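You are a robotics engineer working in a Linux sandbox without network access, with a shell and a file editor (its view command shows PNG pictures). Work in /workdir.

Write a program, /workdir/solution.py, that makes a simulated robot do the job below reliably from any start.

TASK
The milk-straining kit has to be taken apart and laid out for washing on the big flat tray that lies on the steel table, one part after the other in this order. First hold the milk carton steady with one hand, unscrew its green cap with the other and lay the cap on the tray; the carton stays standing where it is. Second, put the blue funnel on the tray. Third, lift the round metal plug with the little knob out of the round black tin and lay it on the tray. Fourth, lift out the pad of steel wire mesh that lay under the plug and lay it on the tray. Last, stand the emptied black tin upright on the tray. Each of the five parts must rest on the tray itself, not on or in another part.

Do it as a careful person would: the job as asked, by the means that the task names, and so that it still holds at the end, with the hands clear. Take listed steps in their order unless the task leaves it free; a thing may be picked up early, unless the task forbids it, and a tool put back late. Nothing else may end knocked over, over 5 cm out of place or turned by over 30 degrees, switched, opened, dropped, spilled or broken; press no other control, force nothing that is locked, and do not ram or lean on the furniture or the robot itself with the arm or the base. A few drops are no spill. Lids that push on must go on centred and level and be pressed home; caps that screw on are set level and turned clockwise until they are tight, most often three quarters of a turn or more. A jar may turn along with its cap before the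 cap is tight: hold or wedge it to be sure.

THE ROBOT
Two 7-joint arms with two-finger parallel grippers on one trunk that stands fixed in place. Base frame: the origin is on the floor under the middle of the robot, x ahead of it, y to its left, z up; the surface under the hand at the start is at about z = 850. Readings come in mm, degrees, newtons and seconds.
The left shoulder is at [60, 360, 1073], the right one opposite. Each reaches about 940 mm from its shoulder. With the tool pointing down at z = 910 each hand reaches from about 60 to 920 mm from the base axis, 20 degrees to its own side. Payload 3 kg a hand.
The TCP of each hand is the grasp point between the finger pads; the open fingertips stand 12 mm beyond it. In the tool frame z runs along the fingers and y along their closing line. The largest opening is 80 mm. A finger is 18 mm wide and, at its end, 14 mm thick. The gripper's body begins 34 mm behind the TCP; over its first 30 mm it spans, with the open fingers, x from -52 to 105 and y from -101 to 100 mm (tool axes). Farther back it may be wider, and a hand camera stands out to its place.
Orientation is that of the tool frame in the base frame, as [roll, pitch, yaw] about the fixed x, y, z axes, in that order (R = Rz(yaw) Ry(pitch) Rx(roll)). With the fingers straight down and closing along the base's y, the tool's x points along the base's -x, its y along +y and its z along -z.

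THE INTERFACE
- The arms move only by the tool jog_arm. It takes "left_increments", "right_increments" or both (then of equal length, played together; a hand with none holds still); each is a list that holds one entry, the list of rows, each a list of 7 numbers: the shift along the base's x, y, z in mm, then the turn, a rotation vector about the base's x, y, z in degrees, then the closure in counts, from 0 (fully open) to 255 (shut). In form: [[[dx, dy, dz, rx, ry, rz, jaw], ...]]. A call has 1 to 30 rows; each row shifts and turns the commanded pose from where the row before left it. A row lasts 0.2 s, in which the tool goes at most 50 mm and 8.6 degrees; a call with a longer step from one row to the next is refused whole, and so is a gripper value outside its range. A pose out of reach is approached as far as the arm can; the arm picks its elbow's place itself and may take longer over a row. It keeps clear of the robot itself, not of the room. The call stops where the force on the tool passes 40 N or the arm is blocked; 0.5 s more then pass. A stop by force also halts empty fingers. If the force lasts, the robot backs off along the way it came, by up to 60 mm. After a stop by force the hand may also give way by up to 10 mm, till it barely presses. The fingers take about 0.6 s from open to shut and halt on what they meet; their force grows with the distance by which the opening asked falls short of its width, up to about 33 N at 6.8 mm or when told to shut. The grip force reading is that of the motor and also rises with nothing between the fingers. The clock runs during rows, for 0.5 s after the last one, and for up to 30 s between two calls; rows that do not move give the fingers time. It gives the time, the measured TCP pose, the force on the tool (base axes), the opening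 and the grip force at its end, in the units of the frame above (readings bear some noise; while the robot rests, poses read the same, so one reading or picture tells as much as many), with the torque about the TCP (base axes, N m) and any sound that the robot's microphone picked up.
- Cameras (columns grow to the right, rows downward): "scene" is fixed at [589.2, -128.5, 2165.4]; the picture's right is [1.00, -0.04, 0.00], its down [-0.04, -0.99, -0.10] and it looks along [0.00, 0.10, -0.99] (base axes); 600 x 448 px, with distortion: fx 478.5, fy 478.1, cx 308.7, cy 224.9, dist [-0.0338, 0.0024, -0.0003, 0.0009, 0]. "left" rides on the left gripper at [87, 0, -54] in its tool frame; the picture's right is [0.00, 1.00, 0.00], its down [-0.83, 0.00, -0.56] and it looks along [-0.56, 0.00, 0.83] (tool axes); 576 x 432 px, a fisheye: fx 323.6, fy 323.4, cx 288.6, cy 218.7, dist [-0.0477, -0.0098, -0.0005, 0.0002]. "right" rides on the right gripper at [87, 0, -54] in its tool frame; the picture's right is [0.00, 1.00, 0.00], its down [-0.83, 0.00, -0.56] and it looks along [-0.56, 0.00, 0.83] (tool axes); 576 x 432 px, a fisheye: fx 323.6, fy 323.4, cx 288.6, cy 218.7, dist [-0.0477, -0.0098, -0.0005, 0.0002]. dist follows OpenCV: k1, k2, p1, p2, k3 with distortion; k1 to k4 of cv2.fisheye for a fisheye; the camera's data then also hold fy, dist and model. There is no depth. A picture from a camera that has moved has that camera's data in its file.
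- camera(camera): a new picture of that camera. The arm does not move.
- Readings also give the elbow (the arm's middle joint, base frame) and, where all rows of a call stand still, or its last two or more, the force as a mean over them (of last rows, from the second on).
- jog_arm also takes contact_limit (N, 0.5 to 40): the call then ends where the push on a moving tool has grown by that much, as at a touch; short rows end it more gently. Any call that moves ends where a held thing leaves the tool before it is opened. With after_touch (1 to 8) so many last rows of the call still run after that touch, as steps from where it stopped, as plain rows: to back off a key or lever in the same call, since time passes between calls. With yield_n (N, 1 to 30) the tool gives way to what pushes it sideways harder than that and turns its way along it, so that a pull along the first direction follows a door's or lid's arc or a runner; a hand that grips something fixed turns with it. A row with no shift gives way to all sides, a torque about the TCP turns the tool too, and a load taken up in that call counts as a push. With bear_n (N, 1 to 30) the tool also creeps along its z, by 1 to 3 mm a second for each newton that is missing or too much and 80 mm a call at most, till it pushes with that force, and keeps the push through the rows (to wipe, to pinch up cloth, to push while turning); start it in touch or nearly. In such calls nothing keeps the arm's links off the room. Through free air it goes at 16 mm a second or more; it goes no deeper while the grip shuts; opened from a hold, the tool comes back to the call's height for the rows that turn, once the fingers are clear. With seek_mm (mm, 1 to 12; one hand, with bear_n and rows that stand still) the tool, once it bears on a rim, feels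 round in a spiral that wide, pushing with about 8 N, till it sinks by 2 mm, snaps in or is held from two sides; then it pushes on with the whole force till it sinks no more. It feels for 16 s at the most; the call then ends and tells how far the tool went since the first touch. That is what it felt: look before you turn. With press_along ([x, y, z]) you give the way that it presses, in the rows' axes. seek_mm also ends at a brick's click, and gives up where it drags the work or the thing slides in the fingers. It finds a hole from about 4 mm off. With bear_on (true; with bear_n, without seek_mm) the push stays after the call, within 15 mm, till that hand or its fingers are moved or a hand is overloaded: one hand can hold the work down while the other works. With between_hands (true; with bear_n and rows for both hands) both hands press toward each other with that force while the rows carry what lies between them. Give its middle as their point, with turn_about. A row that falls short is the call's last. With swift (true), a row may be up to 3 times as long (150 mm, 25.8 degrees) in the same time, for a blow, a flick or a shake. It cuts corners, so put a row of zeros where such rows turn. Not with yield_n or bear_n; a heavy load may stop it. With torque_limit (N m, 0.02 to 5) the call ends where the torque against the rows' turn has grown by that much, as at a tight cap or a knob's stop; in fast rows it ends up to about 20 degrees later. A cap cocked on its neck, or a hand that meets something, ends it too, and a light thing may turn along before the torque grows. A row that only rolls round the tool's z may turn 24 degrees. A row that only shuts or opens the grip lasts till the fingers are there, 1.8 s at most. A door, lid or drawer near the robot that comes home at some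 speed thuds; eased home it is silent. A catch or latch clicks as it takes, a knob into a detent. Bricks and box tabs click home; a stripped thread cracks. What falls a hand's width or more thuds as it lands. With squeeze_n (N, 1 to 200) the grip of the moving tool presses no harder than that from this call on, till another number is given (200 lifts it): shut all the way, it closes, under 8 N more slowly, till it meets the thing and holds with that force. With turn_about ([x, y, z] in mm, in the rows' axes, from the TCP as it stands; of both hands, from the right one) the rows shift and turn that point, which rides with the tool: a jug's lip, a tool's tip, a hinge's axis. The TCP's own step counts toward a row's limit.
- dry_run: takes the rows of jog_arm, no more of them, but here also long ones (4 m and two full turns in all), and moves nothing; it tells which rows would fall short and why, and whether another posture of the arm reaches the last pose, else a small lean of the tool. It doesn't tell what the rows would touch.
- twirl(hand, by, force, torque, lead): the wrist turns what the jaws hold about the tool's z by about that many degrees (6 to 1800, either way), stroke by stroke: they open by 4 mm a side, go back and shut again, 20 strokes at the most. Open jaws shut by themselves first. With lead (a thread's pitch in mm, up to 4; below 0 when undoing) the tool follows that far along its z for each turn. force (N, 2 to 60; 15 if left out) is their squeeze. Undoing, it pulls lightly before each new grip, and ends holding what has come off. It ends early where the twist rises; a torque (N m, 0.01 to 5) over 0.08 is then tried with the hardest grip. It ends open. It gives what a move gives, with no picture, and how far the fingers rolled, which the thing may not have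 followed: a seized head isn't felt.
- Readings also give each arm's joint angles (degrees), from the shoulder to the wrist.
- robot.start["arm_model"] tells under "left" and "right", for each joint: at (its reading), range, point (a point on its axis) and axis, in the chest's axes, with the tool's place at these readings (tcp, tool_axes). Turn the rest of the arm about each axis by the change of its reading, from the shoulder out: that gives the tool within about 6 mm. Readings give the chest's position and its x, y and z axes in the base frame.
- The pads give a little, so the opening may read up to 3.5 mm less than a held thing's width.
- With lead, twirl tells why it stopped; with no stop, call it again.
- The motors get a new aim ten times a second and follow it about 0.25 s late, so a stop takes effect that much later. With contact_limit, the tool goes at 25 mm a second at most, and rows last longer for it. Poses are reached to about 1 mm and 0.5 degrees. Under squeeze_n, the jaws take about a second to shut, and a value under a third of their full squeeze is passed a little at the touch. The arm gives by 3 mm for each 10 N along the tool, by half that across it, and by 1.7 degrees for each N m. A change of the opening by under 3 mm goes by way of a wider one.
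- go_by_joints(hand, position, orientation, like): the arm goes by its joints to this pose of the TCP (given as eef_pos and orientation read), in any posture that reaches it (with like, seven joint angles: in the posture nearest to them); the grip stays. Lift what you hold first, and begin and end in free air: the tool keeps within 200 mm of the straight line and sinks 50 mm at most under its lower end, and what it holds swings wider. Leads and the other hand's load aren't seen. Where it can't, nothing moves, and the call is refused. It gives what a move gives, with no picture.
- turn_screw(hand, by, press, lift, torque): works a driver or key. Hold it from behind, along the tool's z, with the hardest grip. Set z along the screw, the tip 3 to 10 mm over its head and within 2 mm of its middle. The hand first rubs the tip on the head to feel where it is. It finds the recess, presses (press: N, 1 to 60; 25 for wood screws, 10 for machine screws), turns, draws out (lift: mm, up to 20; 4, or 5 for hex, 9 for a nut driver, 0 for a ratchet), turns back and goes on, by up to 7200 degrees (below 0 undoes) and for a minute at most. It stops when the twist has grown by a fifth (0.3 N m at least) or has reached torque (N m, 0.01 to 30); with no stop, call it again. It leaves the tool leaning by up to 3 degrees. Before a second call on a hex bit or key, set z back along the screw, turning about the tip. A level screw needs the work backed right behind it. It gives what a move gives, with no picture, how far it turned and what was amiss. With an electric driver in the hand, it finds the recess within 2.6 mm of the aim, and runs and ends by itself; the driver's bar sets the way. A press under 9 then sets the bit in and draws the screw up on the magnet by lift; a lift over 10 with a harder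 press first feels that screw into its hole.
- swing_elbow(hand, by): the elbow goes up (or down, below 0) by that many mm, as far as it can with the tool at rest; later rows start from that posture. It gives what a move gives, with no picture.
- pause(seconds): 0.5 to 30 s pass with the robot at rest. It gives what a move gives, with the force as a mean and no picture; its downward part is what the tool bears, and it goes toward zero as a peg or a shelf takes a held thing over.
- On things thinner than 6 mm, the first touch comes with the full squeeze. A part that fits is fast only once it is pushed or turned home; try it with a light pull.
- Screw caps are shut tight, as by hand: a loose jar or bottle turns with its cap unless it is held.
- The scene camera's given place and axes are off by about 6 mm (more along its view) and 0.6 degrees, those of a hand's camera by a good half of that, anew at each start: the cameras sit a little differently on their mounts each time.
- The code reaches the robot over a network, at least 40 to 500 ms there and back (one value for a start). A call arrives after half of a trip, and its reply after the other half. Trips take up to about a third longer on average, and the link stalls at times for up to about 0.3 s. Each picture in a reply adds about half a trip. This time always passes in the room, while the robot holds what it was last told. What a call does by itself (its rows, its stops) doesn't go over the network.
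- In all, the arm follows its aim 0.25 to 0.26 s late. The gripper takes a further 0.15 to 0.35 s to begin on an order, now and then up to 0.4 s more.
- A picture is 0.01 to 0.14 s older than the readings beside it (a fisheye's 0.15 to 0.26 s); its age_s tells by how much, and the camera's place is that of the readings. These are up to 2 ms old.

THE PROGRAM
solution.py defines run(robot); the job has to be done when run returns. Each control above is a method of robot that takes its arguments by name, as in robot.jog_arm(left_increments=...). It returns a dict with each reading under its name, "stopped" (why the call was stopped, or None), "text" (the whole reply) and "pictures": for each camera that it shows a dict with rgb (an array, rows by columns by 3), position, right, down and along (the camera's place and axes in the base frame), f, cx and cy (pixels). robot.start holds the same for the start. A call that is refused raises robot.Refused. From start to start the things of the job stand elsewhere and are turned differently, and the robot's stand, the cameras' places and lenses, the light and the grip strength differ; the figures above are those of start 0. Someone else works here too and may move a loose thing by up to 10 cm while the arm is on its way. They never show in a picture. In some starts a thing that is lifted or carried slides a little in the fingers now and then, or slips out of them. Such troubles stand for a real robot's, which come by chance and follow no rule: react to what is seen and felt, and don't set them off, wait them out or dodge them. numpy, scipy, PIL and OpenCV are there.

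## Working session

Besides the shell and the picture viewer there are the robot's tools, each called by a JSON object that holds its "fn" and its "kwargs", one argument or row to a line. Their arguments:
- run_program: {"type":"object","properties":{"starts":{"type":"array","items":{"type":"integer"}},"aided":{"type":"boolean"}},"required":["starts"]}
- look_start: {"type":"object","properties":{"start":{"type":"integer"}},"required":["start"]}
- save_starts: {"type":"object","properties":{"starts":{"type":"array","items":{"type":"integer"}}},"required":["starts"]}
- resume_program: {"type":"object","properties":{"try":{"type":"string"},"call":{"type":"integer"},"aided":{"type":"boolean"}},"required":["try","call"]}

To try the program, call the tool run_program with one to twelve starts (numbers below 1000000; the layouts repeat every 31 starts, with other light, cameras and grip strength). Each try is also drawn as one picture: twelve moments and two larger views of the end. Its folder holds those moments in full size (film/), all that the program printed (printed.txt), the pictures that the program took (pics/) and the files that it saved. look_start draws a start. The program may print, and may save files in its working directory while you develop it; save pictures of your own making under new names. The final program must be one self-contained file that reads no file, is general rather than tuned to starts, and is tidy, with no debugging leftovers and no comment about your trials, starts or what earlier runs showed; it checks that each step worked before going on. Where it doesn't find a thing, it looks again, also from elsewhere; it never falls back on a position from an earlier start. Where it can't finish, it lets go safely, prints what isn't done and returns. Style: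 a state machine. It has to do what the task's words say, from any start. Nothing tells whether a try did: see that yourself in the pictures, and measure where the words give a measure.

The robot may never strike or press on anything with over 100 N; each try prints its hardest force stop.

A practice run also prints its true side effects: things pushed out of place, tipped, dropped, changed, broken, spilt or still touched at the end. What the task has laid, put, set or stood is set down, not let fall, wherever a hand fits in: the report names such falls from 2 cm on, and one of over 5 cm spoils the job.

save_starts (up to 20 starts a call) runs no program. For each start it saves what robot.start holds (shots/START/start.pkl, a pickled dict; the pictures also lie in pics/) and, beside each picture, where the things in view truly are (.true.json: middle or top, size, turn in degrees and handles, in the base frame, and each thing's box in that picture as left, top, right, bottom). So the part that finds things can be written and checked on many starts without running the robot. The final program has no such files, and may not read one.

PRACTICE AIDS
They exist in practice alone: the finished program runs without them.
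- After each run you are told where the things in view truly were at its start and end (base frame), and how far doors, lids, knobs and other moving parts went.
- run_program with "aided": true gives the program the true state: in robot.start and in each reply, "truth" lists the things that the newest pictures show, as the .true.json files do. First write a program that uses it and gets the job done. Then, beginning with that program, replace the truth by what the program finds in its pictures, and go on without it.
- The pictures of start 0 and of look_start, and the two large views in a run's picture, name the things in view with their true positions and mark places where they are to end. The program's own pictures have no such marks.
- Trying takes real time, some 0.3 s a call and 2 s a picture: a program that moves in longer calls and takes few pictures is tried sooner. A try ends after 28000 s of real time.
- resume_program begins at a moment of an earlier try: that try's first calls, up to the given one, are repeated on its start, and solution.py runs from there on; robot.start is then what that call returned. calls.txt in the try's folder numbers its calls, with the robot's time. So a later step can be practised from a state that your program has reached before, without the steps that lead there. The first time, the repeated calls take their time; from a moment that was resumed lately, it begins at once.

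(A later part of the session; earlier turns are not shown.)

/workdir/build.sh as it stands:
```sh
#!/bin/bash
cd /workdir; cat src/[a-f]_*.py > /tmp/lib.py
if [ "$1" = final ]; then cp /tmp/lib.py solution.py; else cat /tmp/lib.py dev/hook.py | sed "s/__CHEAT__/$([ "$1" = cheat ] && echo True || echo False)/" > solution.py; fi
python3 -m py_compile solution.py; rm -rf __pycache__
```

```bash
cd /workdir && ./build.sh
```

```text
(no output)
```

{"fn": "run_program", "kwargs": {
  "starts": [1,2,3,4,5,6,7,8,9,10,11,12],
  "aided": true
}}

```text
start 1: the program ran to its end; ended at 339 s after 130 calls; force stops 0; side effects: none; picture: runs/011_start1/film.png
truly, at the start (base frame, mm): long life milk carton middle [413.0, -45.0, 951.0], turned -152.0 degrees; funnel middle [378.0, -234.0, 912.0], turned -110.0 degrees; baking tray middle [804.0, -208.0, 860.0], turned -3.0 degrees; plug middle [420.0, 150.0, 902.0], turned -90.0 degrees; steel scourer middle [420.0, 150.0, 871.0], turned -90.0 degrees; cake tin middle [420.0, 150.0, 887.0], turned -90.0 degrees; lid middle [413.0, -45.0, 1051.0], turned -152.0 degrees; deep steel basin middle [502.0, -589.0, 889.0], turned -90.0 degrees
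truly, at the end (base frame, mm): long life milk carton middle [413.0, -45.0, 951.0], turned -152.0 degrees; funnel middle [640.0, -131.0, 916.0], turned -113.0 degrees; baking tray middle [804.0, -208.0, 860.0], turned -3.0 degrees; plug middle [744.0, -259.0, 867.0], turned -46.0 degrees; steel scourer middle [595.0, -287.0, 871.0], turned -107.0 degrees; cake tin middle [900.0, -168.0, 891.0], turned -102.0 degrees; deep steel basin middle [502.0, -589.0, 889.0], turned -90.0 degrees
pick (funnel): the funnel has moved
place (plug): the tray has moved
All five parts lie on the tray.
END {'funnel', 'tin', 'plug', 'cap', 'pad'}

start 2: the program ran to its end; ended at 242 s after 103 calls; force stops 0; side effects: none; picture: runs/011_start2/film.png
truly, at the start (base frame, mm): long life milk carton middle [485.0, -154.0, 951.0], turned 163.0 degrees; funnel middle [314.0, -240.0, 912.0], turned -83.0 degrees; baking tray middle [750.0, -60.0, 860.0], turned -90.0 degrees; plug middle [370.0, 200.0, 902.0], turned -90.0 degrees; steel scourer middle [370.0, 200.0, 871.0], turned -90.0 degrees; cake tin middle [370.0, 200.0, 887.0], turned -90.0 degrees; lid middle [485.0, -154.0, 1051.0], turned 163.0 degrees
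truly, at the end (base frame, mm): long life milk carton middle [485.0, -155.0, 951.0], turned 163.0 degrees; funnel middle [792.0, 92.0, 916.0], turned -80.0 degrees; baking tray middle [750.0, -61.0, 860.0], turned -90.0 degrees; plug middle [645.0, -6.0, 867.0], turned -123.0 degrees; steel scourer middle [656.0, -107.0, 871.0], turned -23.0 degrees; cake tin middle [370.0, 204.0, 887.0], turned -91.0 degrees; lid middle [633.0, 151.0, 859.0], turned 163.0 degrees; deep steel basin middle [452.0, -540.0, 889.0], turned -90.0 degrees
pick (tin): no clear way for the left hand
pick (tin): no clear way for the left hand
pick (tin): no clear way for the left hand
pick (tin): no clear way for the left hand
pick (tin): no clear way for the left hand
pick (tin): no clear way for the left hand
pick (tin): no clear way for the left hand
pick (tin): no clear way for the left hand
pick (tin): no clear way for the left hand
no clear way for the left hand
Not laid on the tray: tin
END {'funnel', 'cap', 'plug', 'pad'}

start 3: the program ran to its end; ended at 277 s after 115 calls; force stops 0; side effects: none; picture: runs/011_start3/film.png
truly, at the start (base frame, mm): long life milk carton middle [318.0, -73.0, 951.0], turned 19.0 degrees; funnel middle [337.0, -244.0, 912.0], turned -109.0 degrees; baking tray middle [848.0, -47.0, 860.0], turned -10.0 degrees; plug middle [370.0, 250.0, 902.0], turned -90.0 degrees; steel scourer middle [370.0, 250.0, 871.0], turned -90.0 degrees; cake tin middle [370.0, 250.0, 887.0], turned -90.0 degrees; lid middle [318.0, -73.0, 1051.0], turned 19.0 degrees
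truly, at the end (base frame, mm): long life milk carton middle [318.0, -74.0, 951.0], turned 19.0 degrees; funnel middle [647.0, -91.0, 916.0], turned -111.0 degrees; baking tray middle [848.0, -48.0, 860.0], turned -10.0 degrees; plug middle [654.0, 99.0, 867.0], turned -94.0 degrees; steel scourer middle [767.0, 53.0, 871.0], turned -92.0 degrees; cake tin middle [370.0, 250.0, 887.0], turned -90.0 degrees; lid middle [753.0, -186.0, 859.0], turned -163.0 degrees; pastry brush middle [620.0, 400.0, 855.0], turned -78.0 degrees; deep steel basin middle [452.0, -490.0, 889.0], turned -90.0 degrees
grasp (pad): the fingers did not close on the pad
pick (pad): the pad was not where it had been
pick (tin): no clear way for the left hand
pick (tin): no clear way for the left hand
pick (tin): no clear way for the left hand
pick (tin): no clear way for the left hand
pick (tin): no clear way for the left hand
pick (tin): no clear way for the left hand
pick (tin): no clear way for the left hand
pick (tin): no clear way for the left hand
pick (tin): no clear way for the left hand
no clear way for the left hand
Not laid on the tray: tin
END {'funnel', 'pad', 'plug', 'cap'}

start 4: the program ran to its end; ended at 266 s after 112 calls; force stops 0; side effects: sink drain1 plug was dropped, not set down; plug was let fall 8 cm into its place; picture: runs/011_start4/film.png
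truly, at the start (base frame, mm): long life milk carton middle [347.0, -96.0, 951.0], turned 0.0 degrees; funnel middle [341.0, -235.0, 912.0], turned 45.0 degrees; baking tray middle [750.0, -60.0, 860.0], turned -90.0 degrees; plug middle [370.0, 200.0, 902.0], turned -90.0 degrees; steel scourer middle [370.0, 200.0, 871.0], turned -90.0 degrees; cake tin middle [370.0, 200.0, 887.0], turned -90.0 degrees; lid middle [347.0, -96.0, 1051.0], turned 0.0 degrees; pastry brush middle [620.0, 350.0, 855.0], turned -78.0 degrees
truly, at the end (base frame, mm): long life milk carton middle [347.0, -96.0, 951.0], turned -1.0 degrees; funnel middle [793.0, 107.0, 916.0], turned 61.0 degrees; baking tray middle [750.0, -60.0, 860.0], turned -90.0 degrees; plug middle [417.0, 194.0, 871.0], turned -133.0 degrees; steel scourer middle [365.0, 202.0, 871.0], turned -85.0 degrees; cake tin middle [370.0, 200.0, 887.0], turned -90.0 degrees; deep steel basin middle [452.0, -540.0, 889.0], turned -90.0 degrees
place (plug): the part slipped from the left hand
pick (plug): the plug was not where it had been
pick (plug): the plug has moved
pick (plug): the plug has moved
pick (plug): the plug has moved
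pick (plug): the plug has moved
pick (plug): the plug has moved
pick (plug): the plug has moved
pick (plug): the plug has moved
Not laid on the tray: plug, pad, tin
END {'cap', 'funnel'}

start 5: the program ran to its end; ended at 318 s after 129 calls; force stops 0; side effects: none; picture: runs/011_start5/film.png
truly, at the start (base frame, mm): long life milk carton middle [349.0, -191.0, 951.0], turned -169.0 degrees; funnel middle [486.0, -318.0, 912.0], turned -92.0 degrees; baking tray middle [930.0, -229.0, 860.0], turned 91.0 degrees; plug middle [420.0, 150.0, 902.0], turned -90.0 degrees; steel scourer middle [420.0, 150.0, 871.0], turned -90.0 degrees; cake tin middle [420.0, 150.0, 887.0], turned -90.0 degrees; lid middle [349.0, -191.0, 1051.0], turned -169.0 degrees; pastry brush middle [670.0, 300.0, 855.0], turned -78.0 degrees
truly, at the end (base frame, mm): long life milk carton middle [349.0, -191.0, 951.0], turned -169.0 degrees; funnel middle [803.0, -106.0, 916.0], turned -80.0 degrees; baking tray middle [930.0, -229.0, 860.0], turned 91.0 degrees; plug middle [775.0, -253.0, 867.0], turned -61.0 degrees; steel scourer middle [791.0, -439.0, 871.0], turned -96.0 degrees; cake tin middle [930.0, -300.0, 891.0], turned -171.0 degrees; deep steel basin middle [502.0, -590.0, 889.0], turned -90.0 degrees
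place (funnel): the tray has moved
All five parts lie on the tray.
END {'funnel', 'pad', 'tin', 'cap', 'plug'}

start 6: the program ran to its end; ended at 355 s after 153 calls; force stops 0; side effects: none; picture: runs/011_start6/film.png
truly, at the start (base frame, mm): long life milk carton middle [425.0, -138.0, 951.0], turned -95.0 degrees; funnel middle [427.0, -324.0, 912.0], turned 0.0 degrees; baking tray middle [800.0, -60.0, 860.0], turned -90.0 degrees; plug middle [420.0, 200.0, 902.0], turned -90.0 degrees; steel scourer middle [420.0, 200.0, 871.0], turned -90.0 degrees; cake tin middle [420.0, 200.0, 887.0], turned -90.0 degrees; lid middle [425.0, -138.0, 1051.0], turned -95.0 degrees; pastry brush middle [670.0, 350.0, 855.0], turned -78.0 degrees
truly, at the end (base frame, mm): long life milk carton middle [425.0, -138.0, 951.0], turned -95.0 degrees; funnel middle [821.0, -216.0, 916.0], turned 5.0 degrees; baking tray middle [801.0, -61.0, 860.0], turned -90.0 degrees; plug middle [674.0, 157.0, 867.0], turned -84.0 degrees; steel scourer middle [696.0, -58.0, 871.0], turned -91.0 degrees; cake tin middle [833.0, 80.0, 891.0], turned -60.0 degrees; deep steel basin middle [502.0, -540.0, 889.0], turned -90.0 degrees
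grasp (pad): the part slipped from the left hand
grasp (pad): the part slipped from the left hand
All five parts lie on the tray.
END {'funnel', 'pad', 'cap', 'tin', 'plug'}

start 7: the program ran to its end; ended at 138 s after 47 calls; force stops 0; side effects: none; picture: runs/011_start7/film.png
truly, at the start (base frame, mm): long life milk carton middle [462.0, 36.0, 951.0], turned 160.0 degrees; funnel middle [362.0, -173.0, 912.0], turned 13.0 degrees; baking tray middle [916.0, -54.0, 860.0], turned 172.0 degrees; plug middle [370.0, 250.0, 902.0], turned -90.0 degrees; steel scourer middle [370.0, 250.0, 871.0], turned -90.0 degrees; cake tin middle [370.0, 250.0, 887.0], turned -90.0 degrees; lid middle [462.0, 36.0, 1051.0], turned 160.0 degrees; pastry brush middle [620.0, 400.0, 855.0], turned -78.0 degrees; deep steel basin middle [452.0, -490.0, 889.0], turned -90.0 degrees
truly, at the end (base frame, mm): long life milk carton middle [462.0, 35.0, 951.0], turned 160.0 degrees; funnel middle [362.0, -173.0, 912.0], turned 13.0 degrees; baking tray middle [916.0, -54.0, 860.0], turned 172.0 degrees; plug middle [370.0, 250.0, 902.0], turned -90.0 degrees; steel scourer middle [370.0, 250.0, 871.0], turned -90.0 degrees; cake tin middle [370.0, 250.0, 887.0], turned -90.0 degrees; deep steel basin middle [452.0, -490.0, 889.0], turned -90.0 degrees
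place (cap): no spot on the tray for the cap
place (cap): no spot on the tray for the cap
place (cap): no spot on the tray for the cap
place (cap): no spot on the tray for the cap
place (cap): no spot on the tray for the cap
place (cap): no spot on the tray for the cap
place (cap): no spot on the tray for the cap
place (cap): no spot on the tray for the cap
place (cap): no spot on the tray for the cap
Not laid on the tray: cap, funnel, plug, pad, tin
END set()

start 8: the program ran to its end; ended at 406 s after 166 calls; force stops 0; side effects: none; picture: runs/011_start8/film.png
truly, at the start (base frame, mm): long life milk carton middle [411.0, -18.0, 951.0], turned -88.0 degrees; funnel middle [434.0, -196.0, 912.0], turned -150.0 degrees; baking tray middle [861.0, -47.0, 860.0], turned -177.0 degrees; plug middle [420.0, 200.0, 902.0], turned -90.0 degrees; steel scourer middle [420.0, 200.0, 871.0], turned -90.0 degrees; cake tin middle [420.0, 200.0, 887.0], turned -90.0 degrees; lid middle [411.0, -18.0, 1051.0], turned -88.0 degrees; pastry brush middle [670.0, 350.0, 855.0], turned -78.0 degrees
truly, at the end (base frame, mm): long life milk carton middle [411.0, -18.0, 951.0], turned -88.0 degrees; funnel middle [667.0, -156.0, 916.0], turned -156.0 degrees; baking tray middle [861.0, -47.0, 860.0], turned -177.0 degrees; plug middle [773.0, 71.0, 867.0], turned -118.0 degrees; steel scourer middle [639.0, 50.0, 871.0], turned -58.0 degrees; cake tin middle [883.0, -77.0, 891.0], turned 56.0 degrees; deep steel basin middle [502.0, -540.0, 889.0], turned -90.0 degrees
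grasp (pad): the part slipped from the left hand
grasp (pad): the part slipped from the left hand
grasp (pad): the part slipped from the left hand
All five parts lie on the tray.
END {'pad', 'funnel', 'tin', 'plug', 'cap'}

start 9: the program ran to its end; ended at 140 s after 47 calls; force stops 0; side effects: none; picture: runs/011_start9/film.png
truly, at the start (base frame, mm): long life milk carton middle [377.0, 9.0, 951.0], turned 146.0 degrees; funnel middle [379.0, -221.0, 912.0], turned 18.0 degrees; baking tray middle [832.0, -128.0, 860.0], turned 11.0 degrees; plug middle [370.0, 200.0, 902.0], turned -90.0 degrees; steel scourer middle [370.0, 200.0, 871.0], turned -90.0 degrees; cake tin middle [370.0, 200.0, 887.0], turned -90.0 degrees; lid middle [377.0, 9.0, 1051.0], turned 146.0 degrees; pastry brush middle [620.0, 350.0, 855.0], turned -78.0 degrees
truly, at the end (base frame, mm): long life milk carton middle [378.0, 10.0, 951.0], turned 146.0 degrees; funnel middle [379.0, -221.0, 912.0], turned 18.0 degrees; baking tray middle [832.0, -128.0, 860.0], turned 11.0 degrees; plug middle [370.0, 200.0, 902.0], turned -90.0 degrees; steel scourer middle [370.0, 200.0, 871.0], turned -90.0 degrees; cake tin middle [370.0, 200.0, 887.0], turned -90.0 degrees; deep steel basin middle [452.0, -540.0, 889.0], turned -90.0 degrees
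place (cap): no spot on the tray for the cap
place (cap): no spot on the tray for the cap
place (cap): no spot on the tray for the cap
place (cap): no spot on the tray for the cap
place (cap): no spot on the tray for the cap
place (cap): no spot on the tray for the cap
place (cap): no spot on the tray for the cap
place (cap): no spot on the tray for the cap
place (cap): no spot on the tray for the cap
Not laid on the tray: cap, funnel, plug, pad, tin
END set()

start 10: the program ran to its end; ended at 301 s after 135 calls; force stops 0; side effects: none; picture: runs/011_start10/film.png
truly, at the start (base frame, mm): long life milk carton middle [541.0, -121.0, 951.0], turned 94.0 degrees; funnel middle [352.0, 2.0, 912.0], turned 159.0 degrees; baking tray middle [800.0, -10.0, 860.0], turned -90.0 degrees; plug middle [420.0, 250.0, 902.0], turned -90.0 degrees; steel scourer middle [420.0, 250.0, 871.0], turned -90.0 degrees; cake tin middle [420.0, 250.0, 887.0], turned -90.0 degrees; lid middle [541.0, -121.0, 1051.0], turned 94.0 degrees; pastry brush middle [670.0, 400.0, 855.0], turned -78.0 degrees
truly, at the end (base frame, mm): long life milk carton middle [541.0, -121.0, 951.0], turned 95.0 degrees; funnel middle [795.0, 174.0, 916.0], turned 155.0 degrees; baking tray middle [800.0, -10.0, 860.0], turned -90.0 degrees; plug middle [693.0, 29.0, 867.0], turned -81.0 degrees; steel scourer middle [714.0, -215.0, 871.0], turned -152.0 degrees; cake tin middle [822.0, -57.0, 891.0], turned 151.0 degrees; deep steel basin middle [502.0, -490.0, 889.0], turned -90.0 degrees
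pick (funnel): the funnel has moved
place (pad): the tray has moved
place (tin): the tray has moved
All five parts lie on the tray.
END {'plug', 'tin', 'cap', 'pad', 'funnel'}

start 11: the program ran to its end; ended at 296 s after 123 calls; force stops 0; side effects: none; picture: runs/011_start11/film.png
truly, at the start (base frame, mm): long life milk carton middle [388.0, -63.0, 951.0], turned 137.0 degrees; funnel middle [503.0, -325.0, 912.0], turned 102.0 degrees; baking tray middle [850.0, -110.0, 860.0], turned -90.0 degrees; plug middle [470.0, 150.0, 902.0], turned -90.0 degrees; steel scourer middle [470.0, 150.0, 871.0], turned -90.0 degrees; cake tin middle [470.0, 150.0, 887.0], turned -90.0 degrees; lid middle [388.0, -63.0, 1051.0], turned 137.0 degrees; pastry brush middle [720.0, 300.0, 855.0], turned -78.0 degrees
truly, at the end (base frame, mm): long life milk carton middle [388.0, -63.0, 951.0], turned 137.0 degrees; funnel middle [807.0, -279.0, 916.0], turned 104.0 degrees; baking tray middle [850.0, -110.0, 860.0], turned -90.0 degrees; plug middle [714.0, 116.0, 867.0], turned -84.0 degrees; steel scourer middle [752.0, -117.0, 871.0], turned -93.0 degrees; cake tin middle [861.0, 32.0, 891.0], turned -162.0 degrees; deep steel basin middle [552.0, -590.0, 889.0], turned -90.0 degrees
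All five parts lie on the tray.
END {'plug', 'pad', 'funnel', 'tin', 'cap'}

start 12: the program ran to its end; ended at 285 s after 122 calls; force stops 0; side effects: none; picture: runs/011_start12/film.png
truly, at the start (base frame, mm): long life milk carton middle [532.0, 97.0, 951.0], turned -82.0 degrees; funnel middle [311.0, -266.0, 912.0], turned -16.0 degrees; baking tray middle [912.0, -59.0, 860.0], turned 98.0 degrees; plug middle [370.0, 250.0, 902.0], turned -90.0 degrees; steel scourer middle [370.0, 250.0, 871.0], turned -90.0 degrees; cake tin middle [370.0, 250.0, 887.0], turned -90.0 degrees; lid middle [532.0, 97.0, 1051.0], turned -82.0 degrees; pastry brush middle [620.0, 400.0, 855.0], turned -78.0 degrees; deep steel basin middle [452.0, -490.0, 889.0], turned -90.0 degrees
truly, at the end (base frame, mm): long life milk carton middle [532.0, 97.0, 951.0], turned -82.0 degrees; funnel middle [777.0, 86.0, 916.0], turned -14.0 degrees; baking tray middle [912.0, -60.0, 860.0], turned 98.0 degrees; plug middle [777.0, -70.0, 867.0], turned -132.0 degrees; steel scourer middle [819.0, -294.0, 871.0], turned -85.0 degrees; cake tin middle [370.0, 249.0, 887.0], turned -90.0 degrees; large deep steel bowl middle [767.0, -574.0, 878.0], turned -90.0 degrees; deep steel basin middle [452.0, -490.0, 889.0], turned -90.0 degrees
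grasp (pad): the part slipped from the right hand
pick (tin): no clear way for the right hand
pick (tin): no clear way for the right hand
recover (tin): the right arm fell short
recover (tin): the right arm fell short
recover (tin): the right arm fell short
recover (tin): the right arm fell short
recover (tin): the right arm fell short
recover (tin): the right arm fell short
recover (tin): the right arm fell short
the right arm fell short
no clear way for the right hand
Not laid on the tray: tin
END {'plug', 'funnel', 'cap', 'pad'}
```

```bash
cd /workdir/runs && grep -H "TRUTH moved" 011_start*/log.txt | grep -v "moved cap" | cut -c5-130; echo; for s in 1 10; do grep -B7 "funnel has moved" 011_start$s/log.txt | cut -c1-130; done; echo; grep -h "see tray" 011_start*/log.txt | cut -c14-100 | awk '{printf "%s | ", $0; if (NR%2==0) print ""}' | sed 's/seen 1.00//g; s/z 850//g' | head -40
```

```text
start1/log.txt:   TRUTH moved funnel [378.0, -234.0, 912.0] -> [360.0, -317.0, 912.0] yaw -109.0 tilt 0
start1/log.txt:   TRUTH moved pad [422.0, 149.0, 872.0] -> [408.0, 153.0, 872.0] yaw -90.0 tilt 0
start1/log.txt:   TRUTH moved pad [408.0, 153.0, 872.0] -> [403.0, 153.0, 872.0] yaw -90.0 tilt 0
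start1/log.txt:   TRUTH moved pad [403.0, 153.0, 872.0] -> [396.0, 154.0, 873.0] yaw -90.0 tilt 0
start1/log.txt:   TRUTH moved pad [396.0, 154.0, 871.0] -> [393.0, 154.0, 872.0] yaw -90.0 tilt 2
start10/log.txt:   TRUTH moved funnel [352.0, 2.0, 912.0] -> [434.0, 43.0, 912.0] yaw 159.0 tilt 0
start10/log.txt:   TRUTH moved pad [420.0, 250.0, 872.0] -> [417.0, 239.0, 872.0] yaw -90.0 tilt 0
start10/log.txt:   TRUTH moved pad [417.0, 239.0, 872.0] -> [416.0, 235.0, 873.0] yaw -90.0 tilt 0
start10/log.txt:   TRUTH moved pad [416.0, 235.0, 873.0] -> [414.0, 224.0, 873.0] yaw -90.0 tilt 0
start10/log.txt:   TRUTH moved tin [420.0, 249.0, 887.0] -> [421.0, 244.0, 887.0] yaw -92.0 tilt 0
start11/log.txt:   TRUTH moved pad [470.0, 151.0, 872.0] -> [474.0, 130.0, 873.0] yaw -90.0 tilt 0
start11/log.txt:   TRUTH moved tin [470.0, 150.0, 887.0] -> [471.0, 145.0, 887.0] yaw -90.0 tilt 0
start11/log.txt:   TRUTH moved pad [474.0, 127.0, 871.0] -> [474.0, 123.0, 871.0] yaw -92.0 tilt 1
start11/log.txt:   TRUTH moved tin [471.0, 145.0, 887.0] -> [471.0, 141.0, 887.0] yaw -92.0 tilt 0
start12/log.txt:   TRUTH moved pad [370.0, 248.0, 872.0] -> [373.0, 243.0, 871.0] yaw -88.0 tilt 0
start12/log.txt:   TRUTH moved pad [373.0, 243.0, 871.0] -> [379.0, 226.0, 871.0] yaw -87.0 tilt 0
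start12/log.txt:   TRUTH moved pad [379.0, 226.0, 871.0] -> [381.0, 222.0, 872.0] yaw -87.0 tilt 1
start12/log.txt:   TRUTH moved pad [382.0, 216.0, 872.0] -> [353.0, 231.0, 872.0] yaw -89.0 tilt 0
start2/log.txt:   TRUTH moved pad [370.0, 199.0, 872.0] -> [371.0, 206.0, 872.0] yaw -89.0 tilt 0
start2/log.txt:   TRUTH moved pad [371.0, 206.0, 872.0] -> [370.0, 211.0, 873.0] yaw -89.0 tilt 0
start2/log.txt:   TRUTH moved pad [371.0, 213.0, 871.0] -> [371.0, 217.0, 871.0] yaw -88.0 tilt 0
start2/log.txt:   TRUTH moved pad [371.0, 217.0, 871.0] -> [371.0, 223.0, 871.0] yaw -88.0 tilt 0
start2/log.txt:   TRUTH moved pad [371.0, 223.0, 871.0] -> [371.0, 226.0, 872.0] yaw -88.0 tilt 0
start3/log.txt:   TRUTH moved pad [369.0, 250.0, 871.0] -> [360.0, 292.0, 871.0] yaw -88.0 tilt 0
start3/log.txt:   TRUTH moved pad [360.0, 293.0, 871.0] -> [357.0, 297.0, 871.0] yaw -96.0 tilt 0
start3/log.txt:   TRUTH moved pad [357.0, 297.0, 871.0] -> [354.0, 296.0, 872.0] yaw -96.0 tilt 0
start3/log.txt:   TRUTH moved pad [354.0, 296.0, 872.0] -> [345.0, 242.0, 873.0] yaw -96.0 tilt 0
start4/log.txt:   TRUTH moved pad [370.0, 200.0, 871.0] -> [365.0, 202.0, 871.0] yaw -85.0 tilt 0
start5/log.txt:   TRUTH moved tin [421.0, 149.0, 887.0] -> [417.0, 153.0, 887.0] yaw -90.0 tilt 0
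start5/log.txt:   TRUTH moved pad [424.0, 144.0, 871.0] -> [427.0, 139.0, 872.0] yaw -95.0 tilt 1
start6/log.txt:   TRUTH moved pad [421.0, 202.0, 872.0] -> [415.0, 196.0, 871.0] yaw -89.0 tilt 0
start6/log.txt:   TRUTH moved pad [415.0, 196.0, 871.0] -> [413.0, 192.0, 872.0] yaw -89.0 tilt 0
start6/log.txt:   TRUTH moved pad [410.0, 189.0, 871.0] -> [406.0, 183.0, 871.0] yaw -86.0 tilt 0
start6/log.txt:   TRUTH moved pad [406.0, 183.0, 871.0] -> [404.0, 179.0, 872.0] yaw -85.0 tilt 1
start6/log.txt:   TRUTH moved pad [396.0, 172.0, 872.0] -> [426.0, 173.0, 873.0] yaw -87.0 tilt 0
start6/log.txt:   TRUTH moved tin [419.0, 198.0, 887.0] -> [411.0, 200.0, 887.0] yaw -94.0 tilt 0
start8/log.txt:   TRUTH moved pad [421.0, 201.0, 871.0] -> [412.0, 197.0, 871.0] yaw -88.0 tilt 0
start8/log.txt:   TRUTH moved pad [412.0, 197.0, 871.0] -> [400.0, 191.0, 871.0] yaw -84.0 tilt 0
start8/log.txt:   TRUTH moved pad [400.0, 191.0, 871.0] -> [395.0, 189.0, 872.0] yaw -84.0 tilt 2
start8/log.txt:   TRUTH moved pad [391.0, 186.0, 871.0] -> [392.0, 207.0, 872.0] yaw -87.0 tilt 1
start8/log.txt:   TRUTH moved pad [388.0, 210.0, 872.0] -> [399.0, 185.0, 871.0] yaw -97.0 tilt 0
start8/log.txt:   TRUTH moved pad [393.0, 182.0, 872.0] -> [391.0, 200.0, 872.0] yaw -101.0 tilt 0
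start8/log.txt:   TRUTH moved tin [418.0, 199.0, 887.0] -> [426.0, 204.0, 887.0] yaw -85.0 tilt 0

       fit carton 0.48 seen 0.44 z 850 err [0.8 5.3]
       fit funnel 0.69 seen 1.00 z 850 err [-1.6 -0.5]
     see funnel 0.69 seen 1.00 [ 379.8 -225.1] z 850 yaw 0.0  err [-1.6 -0.5] 
   TRUTH moved funnel [378.0, -234.0, 912.0] -> [360.0, -317.0, 912.0] yaw -109.0 tilt 0
  44 t=131.3 jog10 r [ 378.9 -226.1 1001.9] F [0. 0. 0.] w 80.2 0.1 q [ -2 -34  26 160  18  53 -29]  
       fit funnel 0.68 seen 0.79 z 850 err [-1.9  0.1]
     see funnel 0.68 seen 0.79 [ 361.4 -307.5] z 850 yaw 0.0  err [-1.9  0.1] 
pick (funnel): the funnel has moved
       fit tin 0.64 seen 0.63 z 850 err [ -3.6 -12.2]
       fit funnel 0.70 seen 1.00 z 850 err [-0.3 -0.5]
     see funnel 0.70 seen 1.00 [361.   -2.1] z 850 yaw 0.0  err [-0.3 -0.5] 
   TRUTH moved funnel [352.0, 2.0, 912.0] -> [434.0, 43.0, 912.0] yaw 159.0 tilt 0
  44 t=121.8 jog10 l [ 361.7   -1.2 1002.4] F [0.5 0.2 0.6] w 79.7 0.1 q [-17 -19  66 138  22  52  -2]  
       fit funnel 0.63 seen 0.97 z 850 err [-0.7 -0.2]
     see funnel 0.63 seen 0.97 [442.6  39.3] z 850 yaw 0.0  err [-0.7 -0.2] 
pick (funnel): the funnel has moved

 0.59  [ 807.8 -213. ]  yaw 176.5  err [ 3.8 -5. ] -0.5 |  0.00  [ 808.6 -225.7]  yaw 176.5  err [  4.6 -17.7] -0.5 | 
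 0.44  [ 806.2 -188.5]  yaw 178.0  err [ 2.2 19.5] 1.0 |  0.00  [ 806.5 -188.4]  yaw 178.0  err [ 2.5 19.6] 1.0 | 
 0.00  [ 805.5 -195.7]  yaw 179.5  err [ 1.5 12.3] 2.5 |  0.00  [ 806.4 -183.6]  yaw 178.5  err [ 2.4 24.4] 1.5 | 
 0.56  [ 808.1 -198.9]  yaw 177.5  err [4.1 9.1] 0.5 |  0.55  [802.7  -9.4]  yaw 90.0  err [2.7 0.6] 0.0 | 
 0.00  [805.   -9.2]  yaw 90.0  err [5.  0.8] 0.0 |  0.00  [805.4 -11.9]  yaw 90.0  err [ 5.4 -1.9] 0.0 | 
 0.45  [801.6  -6. ]  yaw 93.0  err [1.6 4. ] 3.0 |  0.00  [802.4  -6.6]  yaw 93.0  err [2.4 3.4] 3.0 | 
 0.35  [800.4 -10.8]  yaw 90.0  err [ 0.4 -0.8] 0.0 |  0.00  [801.5 -11.1]  yaw 90.0  err [ 1.5 -1.1] 0.0 | 
 0.51  [801.   -8.6]  yaw 90.0  err [1.  1.4] 0.0 |  0.65  [ 845.1 -110.3]  yaw 90.0  err [-4.9 -0.3] 0.0 | 
 0.00  [840.8 -99.3]  yaw 90.0  err [-9.2 10.7] 0.0 |  0.00  [ 848.5 -111. ]  yaw 90.0  err [-1.5 -1. ] 0.0 | 
 0.00  [839.8 -96. ]  yaw 90.5  err [-10.2  14. ] 0.5 |  0.00  [ 847.3 -111. ]  yaw 90.0  err [-2.7 -1. ] 0.0 | 
 0.61  [ 844.  -111.9]  yaw 90.0  err [-6.  -1.9] 0.0 |  0.56  [910.8 -64.6]  yaw 98.0  err [-1.2 -5.6] 0.0 | 
 0.00  [915.7 -54.2]  yaw 98.5  err [3.7 5.8] 0.5 |  0.00  [902.1 -52.4]  yaw 97.5  err [-9.9  7.6] -0.5 | 
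 0.00  [903.1 -57.7]  yaw 97.5  err [-8.9  2.3] -0.5 |  0.53  [753.1 -65.2]  yaw 90.0  err [ 3.1 -5.2] 0.0 | 
 0.00  [759.7 -58.4]  yaw 90.0  err [9.7 2.6] 0.0 |  0.00  [759.9 -58.9]  yaw 90.0  err [9.9 2.1] 0.0 | 
 0.00  [758.7 -59.4]  yaw 90.0  err [8.7 1.6] 0.0 |  0.62  [847.4 -54.7]  yaw 170.5  err [-0.6 -7.7] 0.5 | 
 0.00  [851.8 -55.8]  yaw 170.5  err [ 3.8 -7.8] 0.5 |  0.00  [851.2 -55.8]  yaw 170.5  err [ 3.2 -7.8] 0.5 | 
 0.00  [851.5 -56.6]  yaw 170.5  err [ 3.5 -8.6] 0.5 |  0.63  [752.3 -70.7]  yaw 90.0  err [  2.3 -10.7] 0.0 | 
 0.00  [750.5 -59.5]  yaw 90.0  err [0.5 0.5] 0.0 |  0.61  [ 929.2 -222. ]  yaw 91.0  err [-0.8  7. ] 0.0 | 
 0.38  [ 895.8 -217.9]  yaw 89.5  err [-34.2  11.1] -1.5 |  0.00  [ 927.  -217.9]  yaw 91.5  err [-3.  11.1] 0.5 | 
 0.00  [ 895.5 -217.3]  yaw 89.5  err [-34.5  11.7] -1.5 |  0.00  [ 895.6 -217.7]  yaw 89.5  err [-34.4  11.3] -1.5 | 
 0.00  [ 896.2 -216.8]  yaw 89.5  err [-33.8  12.2] -1.5 |  0.60  [ 915.6 -231.6]  yaw 90.5  err [-14.4  -2.6] -0.5 | 
 0.61  [791.3 -59.2]  yaw 89.0  err [-8.7  0.8] -1.0 |  0.00  [792.7 -51.5]  yaw 90.0  err [-8.3  9.5] 0.0 | 
 0.00  [806.3 -53.4]  yaw 90.0  err [5.3 7.6] 0.0 |  0.00  [806.  -55.7]  yaw 90.0  err [5.  5.3] 0.0 | 
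 0.00  [802.2 -63.8]  yaw 90.0  err [ 1.2 -2.8] 0.0 |  0.58  [794.5 -60.5]  yaw 89.0  err [-6.5  0.5] -1.0 | 
 0.58  [913.1 -61.9]  yaw 171.5  err [-2.9 -7.9] -0.5 |  0.68  [861.8 -44.4]  yaw 3.0  err [0.8 2.6] 0.0 | 
 0.00  [861.3 -39.2]  yaw 3.0  err [0.3 7.8] 0.0 |  0.00  [862.4 -50. ]  yaw 2.5  err [ 1.4 -3. ] -0.5 | 
 0.00  [862.  -48.5]  yaw 2.5  err [ 1.  -1.5] -0.5 |  0.00  [861.1 -36.8]  yaw 2.5  err [ 0.1 10.2] -0.5 | 
 0.66  [861.2 -45. ]  yaw 2.5  err [0.2 2. ] -0.5 |  0.66  [ 826.7 -124. ]  yaw 12.5  err [-5.3  4. ] 1.5 | 
```

```bash
cd /workdir/runs && for s in 2 3 12; do grep -m1 -B5 "no clear way" 011_start$s/log.txt | cut -c1-170; done; echo; grep -m1 -B8 "slipped" 011_start4/log.txt | cut -c1-170; echo; for s in 6; do sed -n '/STATE grasp pad/,/STATE place pad/p' 011_start$s/log.txt | grep -v -E "fit|see " | cut -c1-120 | head -40; done
```

```text
STATE confirm pad cpu 8
  100 t=233.8 jog1 l [ 657.5 -106.4  938.9] F [0.1 0.3 0. ] w 80.1 0.1 q [ 28  61  23  43 -17  88 110]  
       fit pad 0.75 seen 1.00 z 854 err [ 1.3 -0.3]
     see pad 0.75 seen 1.00 [ 657.3 -107.3] z 854 yaw 0.0  err [ 1.3 -0.3] 
STATE pick tin cpu 8
pick (tin): no clear way for the left hand
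STATE confirm pad cpu 9
  112 t=268.5 jog1 l [768.3  55.1 938.4] F [0.9 0.4 0.2] w 79.5 0.1 q [ 28  62 -17  40  22  87 -52]  
       fit pad 0.82 seen 1.00 z 854 err [ 0.2 -1.7]
     see pad 0.82 seen 1.00 [767.2  51.3] z 854 yaw 0.0  err [ 0.2 -1.7] 
STATE pick tin cpu 10
pick (tin): no clear way for the left hand
STATE confirm pad cpu 12
  112 t=274.8 jog1 r [ 820.9 -294.1  939.7] F [-0.5 -0.6 -0.2] w 80.0 0.1 q [ 7 57 -1 48 -6 82 48]  
       fit pad 0.81 seen 1.00 z 854 err [-1.  -0.9]
     see pad 0.81 seen 1.00 [ 818.  -294.9] z 854 yaw 0.0  err [-1.  -0.9] 
STATE pick tin cpu 12
pick (tin): no clear way for the right hand

STATE grasp plug cpu 8
  66 t=180.5 jog5 l [370.9 201.  954.5] F [-0.1  0.   0.4] w 49.6 0.1 q [-108   34  131  161  -34   49 -170]  
  67 t=183.6 jog12 l [370.5 201.1 911.1] F [ 0.3  0.3 -0.4] w 49.6 0.0 q [-105   26  125  163  -36   38 -170]  
  68 t=185.7 jog1 l [370.7 200.4 911.5] F [0.4 0.1 0.7] w 19.6 31.2 q [-105   26  125  163  -36   38 -170]  
  69 t=187.2 jog4 l [369.5 201.1 936. ] F [ 0.1 -0.1 -0.4] w 19.6 30.1 q [-108   31  129  162  -35   44 -170]  
STATE place plug cpu 8
   TRUTH moved pad [370.0, 200.0, 871.0] -> [365.0, 202.0, 871.0] yaw -85.0 tilt 0
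  70 t=190.3 jog17 l [546.4 161.7 969.8] F [ 1.4 -1.3 -0.7] w 0.0 24.3 q [ -87  -11  109  130   14   48 -206] stopped in row 10 (left hand): the held thing left the tool;
place (plug): the part slipped from the left hand

STATE grasp pad cpu 8
  81 t=196.7 jog5 l [421.4 200.8 956.2] F [ 0.  -0.8 -0.1] w 79.9 0.0 q [-14 -20  40 154  19  43 -29]  
  82 t=201.0 jog18 l [422.4 200.9 889.1] F [-0.2 -0.1 -0.3] w 79.9 0.1 q [-18  -7  44 157  10  29 -22]  
  83 t=204.6 jog4 l [422.4 200.9 889. ] F [-0.6  0.7  0.2] w 61.3 5.3 q [-18  -7  44 157  10  29 -22]  
   TRUTH moved pad [421.0, 202.0, 872.0] -> [415.0, 196.0, 871.0] yaw -89.0 tilt 0
  84 t=206.1 jog8 l [416.1 194.5 890.3] F [-0.8 -0.2  1.3] w 59.3 0.7 q [-17  -8  44 157  12  29 -22] stopped in row 4 (
   TRUTH moved pad [415.0, 196.0, 871.0] -> [413.0, 192.0, 872.0] yaw -89.0 tilt 0
  85 t=208.5 jog6 l [414.3 191.1 890.3] F [-0.9 -0.1  0.1] w 56.2 2.7 q [-16  -8  44 157  12  29 -22]  
  86 t=209.6 jog5 l [412.1 190.4 890.3] F [-0.6 -0.4  1. ] w 56.4 3.9 q [-16  -8  44 158  13  29 -22] stopped in row 2 (
  87 t=210.8 jog6 l [412.5 190.1 890.3] F [-1.1  0.5  1.8] w 56.3 3.4 q [-16  -8  44 158  12  29 -22] stopped in row 2 (
  88 t=211.8 jog2 l [413.  189.9 890.1] F [-0.3  0.6  2.2] w 56.1 2.8 q [-16  -8  44 158  12  29 -22]  
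  89 t=213.2 jog1 l [412.5 190.6 890. ] F [-0.3  0.5  0.6] w 80.1 0.0 q [-16  -8  44 158  13  29 -22]  
  90 t=214.3 jog10 l [411.9 190.2 889.8] F [-1.5 -0.2 -0.4] w 80.1 0.1 q [-16  -8  44 158  13  29 -23] stopped in row 2 
  91 t=216.4 jog7 l [410.5 187.5 885.1] F [-0.7 -0.3 -1.2] w 80.1 0.2 q [-14  -5  39 155  24  34 -34]  
   TRUTH moved pad [410.0, 189.0, 871.0] -> [406.0, 183.0, 871.0] yaw -86.0 tilt 0
  92 t=218.5 jog7 l [403.8 181.  880.2] F [ 0.1 -0.7  0.3] w 80.1 0.1 q [-13  -5  40 156  25  33 -34]  
   TRUTH moved pad [406.0, 183.0, 871.0] -> [404.0, 179.0, 872.0] yaw -85.0 tilt 1
  93 t=221.9 jog4 l [403.8 181.1 880. ] F [-0.1 -0.4 -0.2] w 62.5 6.3 q [-13  -5  40 156  25  32 -33]  
  94 t=223.7 jog4 l [404.8 181.5 905.5] F [-0.1 -0.1  0.2] w 53.7 0.0 q [-12 -10  39 155  27  38 -35] stopped in row 4 (
grasp (pad): the part slipped from the left hand
STATE recover pad cpu 8
  95 t=225.0 jog1 l [404.8 181.5 905.4] F [0.4 0.  0.4] w 79.7 0.1 q [-12 -10  39 155  27  38 -35]  
  96 t=226.7 jog5 l [405.3 181.7 966.4] F [-0.5  0.6  0.8] w 79.7 0.1 q [-10 -20  35 153  28  50 -35]  
STATE pick pad cpu 8
  97 t=229.8 jog11 l [ 462.6  147.5 1121.2] F [-0.1  0.2  0.3] w 79.7 0.1 q [-16  -9  42 116   2  88 -15]  
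  99 t=232.9 jog10 l [403.6 178.7 964.4] F [ 0.7 -0.1  0.1] w 79.7 0.1 q [-10 -23  40 155  20  45 -30]  
STATE grasp pad cpu 8
  101 t=234.9 jog5 l [403.8 178.8 955.1] F [-0.3  0.  -0.6] w 79.7 0.0 q [-10 -21  40 155  20  43 -30]  
  102 t=239.0 jog17 l [403.3 179.  893.4] F [-0.2  0.2  0.4] w 79.7 0.0 q [-14 -10  44 158  14  29 -25]  
  103 t=243.8 jog4 l [403.3 179.  893.3] F [ 0.7  0.8 -0.4] w 59.9 1.1 q [-14 -10  44 158  14  29 -25]  
  104 t=244.9 jog2 l [402.  179.6 893.9] F [ 0.3 -0.2  0.5] w 59.4 1.2 q [-13 -10  44 158  15  29 -26]  
  105 t=246.2 jog1 l [402.  179.6 893.9] F [-0.1  0.8 -0.1] w 80.1 0.1 q [-13 -10  44 158  15  29 -26]  
  106 t=248.7 jog9 l [401.8 179.6 879.7] F [0.1 0.7 0.1] w 80.1 0.1 q [-12  -5  40 156  24  33 -36]  
  107 t=252.8 jog4 l [401.8 179.6 879.5] F [-0.4  0.3  0.1] w 61.1 7.8 q [-12  -5  40 156  24  33 -36]  
  108 t=254.6 jog4 l [403.  180.4 904. ] F [ 0.1  0.4 -0.6] w 54.4 0.7 q [-12 -10  38 155  26  39 -38] stopped in row 4 
grasp (pad): the part slipped from the left hand
STATE recover pad cpu 8
  109 t=255.9 jog1 l [403.1 180.2 904.1] F [-0.1 -0.5 -0.4] w 79.7 0.1 q [-12 -10  38 155  25  39 -38]  
  110 t=257.6 jog5 l [403.2 181.  964.4] F [ 0.2  0.2 -0.2] w 79.7 0.1 q [-10 -20  35 152  27  51 -38]  
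STATE pick pad cpu 8
```

```bash
cd /workdir/runs && for s in 1 2 3 5 8 10 11 12; do echo "-- $s"; sed -n '/STATE grasp pad/,/STATE confirm pad/p' 011_start$s/log.txt | grep -E "jog|TRUTH moved pad" | awk '/TRUTH/{t=$0; next} {print $0 (t?" <" substr(t,index(t,"->")):""); t=""}' | grep -v -E " w (79|80)\." | sed -E 's/ q \[[^]]*\]//; s/F \[[^]]*\] //; s/stopped in row [0-9]+ \([a-z ]*\): the (held|force)[^<]*/\1/' | cut -c1-125; done
```

```text
-- 1
  92 t=245.5 jog4 r [422.3 148.  890.7] w 61.0 1.7  
  93 t=247.5 jog8 r [407.7 151.8 890.8] w 56.6 2.6 force<-> [408.0, 153.0, 872.0] yaw -90.0 tilt 0
  94 t=249.7 jog7 r [403.  151.7 890.8] w 56.6 2.5   <-> [403.0, 153.0, 872.0] yaw -90.0 tilt 0
  95 t=251.4 jog4 r [395.6 153.4 892. ] w 56.6 2.5   <-> [396.0, 154.0, 873.0] yaw -90.0 tilt 0
  98 t=259.9 jog4 r [394.5 153.8 879.6] w 60.3 1.8   <-> [393.0, 154.0, 872.0] yaw -90.0 tilt 2
  99 t=261.5 jog4 r [394.  154.  904.8] w 59.6 2.9  
  100 t=268.8 jog30 r [ 599.3 -288.8  907.9] w 59.6 3.0  
  102 t=273.5 jog16 r [ 597.2 -288.   881.5] w 59.4 2.9  
-- 2
  83 t=202.7 jog4 l [368.9 199.6 889.4] w 65.2 0.8  
  84 t=204.1 jog8 l [370.2 206.2 889.4] w 60.3 3.3 force<-> [371.0, 206.0, 872.0] yaw -89.0 tilt 0
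  85 t=205.9 jog6 l [369.8 211.  890.4] w 59.4 2.2   <-> [370.0, 211.0, 873.0] yaw -89.0 tilt 0
  86 t=207.0 jog5 l [370.6 212.3 890.6] w 59.4 2.3 force
  87 t=208.0 jog6 l [370.6 212.7 890.3] w 59.4 1.7 force
  88 t=209.0 jog2 l [370.6 212.7 890.3] w 59.4 2.4  
  93 t=217.8 jog4 l [371.7 225.3 878.8] w 63.7 3.0   <-> [371.0, 226.0, 872.0] yaw -88.0 tilt 0
  94 t=219.7 jog4 l [371.7 225.4 903.6] w 61.6 2.2  
  95 t=225.5 jog24 l [ 658.7 -106.9  908.9] w 60.2 2.9  
  97 t=230.0 jog17 l [ 657.9 -106.7  879. ] w 60.5 3.1 force
-- 3
  86 t=208.6 jog4 l [366.5 249.9 892.9] w 0.0 16.7  
  87 t=210.6 jog7 l [344.4 253.4 893.8] w 0.0 16.8  
  90 t=220.6 jog4 l [344.6 251.9 879.8] w 0.0 23.1   <-> [357.0, 297.0, 871.0] yaw -96.0 tilt 0
  101 t=242.7 jog4 l [353.4 297.4 893. ] w 58.3 8.1   <-> [354.0, 296.0, 872.0] yaw -96.0 tilt 0
  102 t=246.3 jog15 l [344.6 243.2 894.3] w 57.5 1.7   <-> [345.0, 242.0, 873.0] yaw -96.0 tilt 0
  105 t=253.0 jog4 l [344.6 242.8 878.7] w 64.9 1.9  
  106 t=254.9 jog4 l [345.1 242.7 904.1] w 62.2 4.1  
  107 t=260.7 jog24 l [768.2  56.2 908.5] w 59.6 2.8  
  109 t=264.9 jog16 l [768.6  54.9 878.4] w 59.6 2.9  
-- 5
  87 t=226.5 jog4 r [420.6 145.4 888. ] w 62.1 7.7  
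  88 t=227.6 jog8 r [421.3 144.7 888.3] w 61.8 10.4 force
  89 t=229.0 jog6 r [421.8 143.9 887.8] w 60.7 1.2 force
  90 t=230.1 jog2 r [421.6 145.2 887.9] w 60.7 1.3  
  95 t=239.4 jog4 r [423.  141.6 886.7] w 61.3 3.9   <-> [427.0, 139.0, 872.0] yaw -95.0 tilt 1
  96 t=241.4 jog4 r [422.4 141.4 912.9] w 58.1 2.3  
  97 t=248.7 jog30 r [ 786.7 -433.6  917.6] w 56.8 2.5  
  98 t=250.0 jog3 r [ 788.1 -436.8  915.5] w 56.8 2.1  
  100 t=254.3 jog16 r [ 787.3 -435.8  887. ] w 56.8 2.5  
-- 8
  83 t=213.7 jog4 l [420.8 201.6 890.4] w 62.2 0.1  
  84 t=215.3 jog8 l [411.5 197.6 890.8] w 59.3 11.7 force<-> [412.0, 197.0, 871.0] yaw -88.0 tilt 0
  85 t=216.8 jog7 l [410.8 197.4 890.8] w 54.6 5.0 force
  86 t=218.8 jog2 l [411.3 198.1 890.2] w 52.0 0.8  
  89 t=227.0 jog4 l [395.9 191.3 879.4] w 61.1 13.7   <-> [395.0, 189.0, 872.0] yaw -84.0 tilt 2
  90 t=229.0 jog4 l [396.  191.2 904.3] w 49.5 0.1 held
  99 t=249.0 jog4 l [391.4 187.2 891.9] w 57.7 9.2  
  100 t=252.0 jog7 l [392.7 208.7 893.7] w 52.5 0.9   <-> [392.0, 207.0, 872.0] yaw -87.0 tilt 1
  103 t=258.9 jog4 l [392.5 206.9 879.7] w 62.6 8.4  
  104 t=260.5 jog4 l [392.2 206.8 904. ] w 51.4 0.0 held
  113 t=281.1 jog4 l [387.5 210.5 893.3] w 56.5 5.2  
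  114 t=284.5 jog8 l [398.3 184.8 896. ] w 48.8 5.1 force<-> [399.0, 185.0, 871.0] yaw -97.0 tilt 0
  115 t=285.8 jog4 l [398.7 184.5 896.2] w 48.6 11.0 force
  116 t=287.0 jog2 l [397.9 184.2 896.4] w 49.8 4.3  
  119 t=295.6 jog4 l [397.8 186.  879.9] w 63.6 0.1  
  120 t=297.2 jog4 l [397.  186.2 903.4] w 56.3 0.1 held
  129 t=316.9 jog4 l [392.9 182.6 892.6] w 56.3 2.8  
  130 t=318.8 jog6 l [391.1 200.3 893.2] w 55.7 2.2   <-> [391.0, 200.0, 872.0] yaw -101.0 tilt 0
  133 t=325.9 jog4 l [390.4 200.2 880.4] w 61.5 15.1  
  134 t=328.4 jog4 l [390.7 200.8 904.9] w 57.7 3.3  
  135 t=333.1 jog18 l [640.5  50.4 909.9] w 57.7 2.6  
  137 t=337.6 jog16 l [640.6  52.3 880.6] w 57.7 2.9  
-- 10
  88 t=206.6 jog4 r [418.9 250.3 890.3] w 59.4 0.4  
  89 t=208.1 jog8 r [416.  239.2 891. ] w 58.0 1.7 force<-> [417.0, 239.0, 872.0] yaw -90.0 tilt 0
  90 t=210.1 jog7 r [414.9 234.8 890.9] w 58.0 1.4   <-> [416.0, 235.0, 873.0] yaw -90.0 tilt 0
  91 t=211.5 jog4 r [413.5 224.6 891. ] w 58.0 1.8   <-> [414.0, 224.0, 873.0] yaw -90.0 tilt 0
  96 t=220.1 jog4 r [413.1 224.7 880.4] w 63.2 4.5  
  97 t=221.5 jog4 r [413.5 224.7 903.9] w 60.0 3.7  
  98 t=228.5 jog30 r [ 706.2 -213.8  911.7] w 57.5 2.7  
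  100 t=229.8 jog2 r [ 706.6 -212.3  925.5] w 57.5 3.0  
  101 t=232.2 jog7 r [ 716.3 -215.2  911.4] w 57.5 3.0  
  103 t=236.5 jog17 r [ 716.3 -213.3  880.7] w 57.5 2.9  
-- 11
  84 t=211.4 jog4 r [467.9 150.7 889. ] w 63.1 2.0  
  85 t=213.5 jog8 r [472.1 129.5 890.6] w 62.4 1.5 force<-> [474.0, 130.0, 873.0] yaw -90.0 tilt 0
  86 t=214.7 jog6 r [472.1 128.6 890. ] w 62.4 1.3 force
  87 t=215.8 jog2 r [472.4 130.1 890.5] w 62.4 0.8  
  90 t=222.3 jog4 r [472.7 124.5 879. ] w 65.2 1.6   <-> [474.0, 123.0, 871.0] yaw -92.0 tilt 1
  91 t=223.8 jog4 r [473.5 124.8 904.1] w 63.4 2.3  
  92 t=229.3 jog22 r [ 748.4 -116.6  909.2] w 61.5 2.1  
  94 t=233.6 jog17 r [ 750.2 -114.6  878.8] w 61.5 2.6  
-- 12
  84 t=212.1 jog4 r [370.6 247.7 890.6] w 59.5 1.4  
  85 t=213.4 jog8 r [373.3 242.7 891. ] w 58.2 1.4 force<-> [373.0, 243.0, 871.0] yaw -88.0 tilt 0
  86 t=214.4 jog7 r [373.4 242.5 890.9] w 57.6 2.1 force
  87 t=215.5 jog2 r [373.3 242.5 890.9] w 57.5 1.9  
  90 t=223.3 jog4 r [380.1 222.9 879.1] w 61.1 8.6   <-> [381.0, 222.0, 872.0] yaw -87.0 tilt 1
  91 t=225.3 jog4 r [379.8 222.8 904.6] w 48.5 0.1 held
  92 t=226.6 jog1 r [379.8 222.8 904.6] w 78.5 0.0  
  93 t=228.2 jog5 r [380.6 220.7 964.2] w 78.5 0.0  
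  94 t=231.3 jog11 r [ 437.4  247.9 1121.3] w 78.5 0.1  
  96 t=235.4 jog15 r [383.1 212.5 965.4] w 78.5 0.1  
  98 t=237.2 jog5 r [383.2 215.6 956.7] w 78.5 0.1  
  99 t=241.2 jog17 r [384.4 214.1 892.2] w 78.5 0.1  
  100 t=245.0 jog4 r [384.4 214.  892.3] w 59.2 0.6  
  101 t=248.8 jog10 r [354.6 229.5 892.7] w 56.7 13.1   <-> [353.0, 231.0, 872.0] yaw -89.0 tilt 0
  104 t=255.3 jog4 r [355.  229.  878.6] w 62.4 2.2  
  105 t=257.3 jog4 r [355.1 229.6 904.2] w 61.1 2.1  
  106 t=264.4 jog30 r [ 720.1 -253.7  971.4] w 61.1 1.4  
  107 t=266.9 jog9 r [ 821.9 -296.5  907.4] w 61.1 2.2  
  109 t=271.1 jog16 r [ 822.1 -294.7  880.2] w 61.1 2.8  
```

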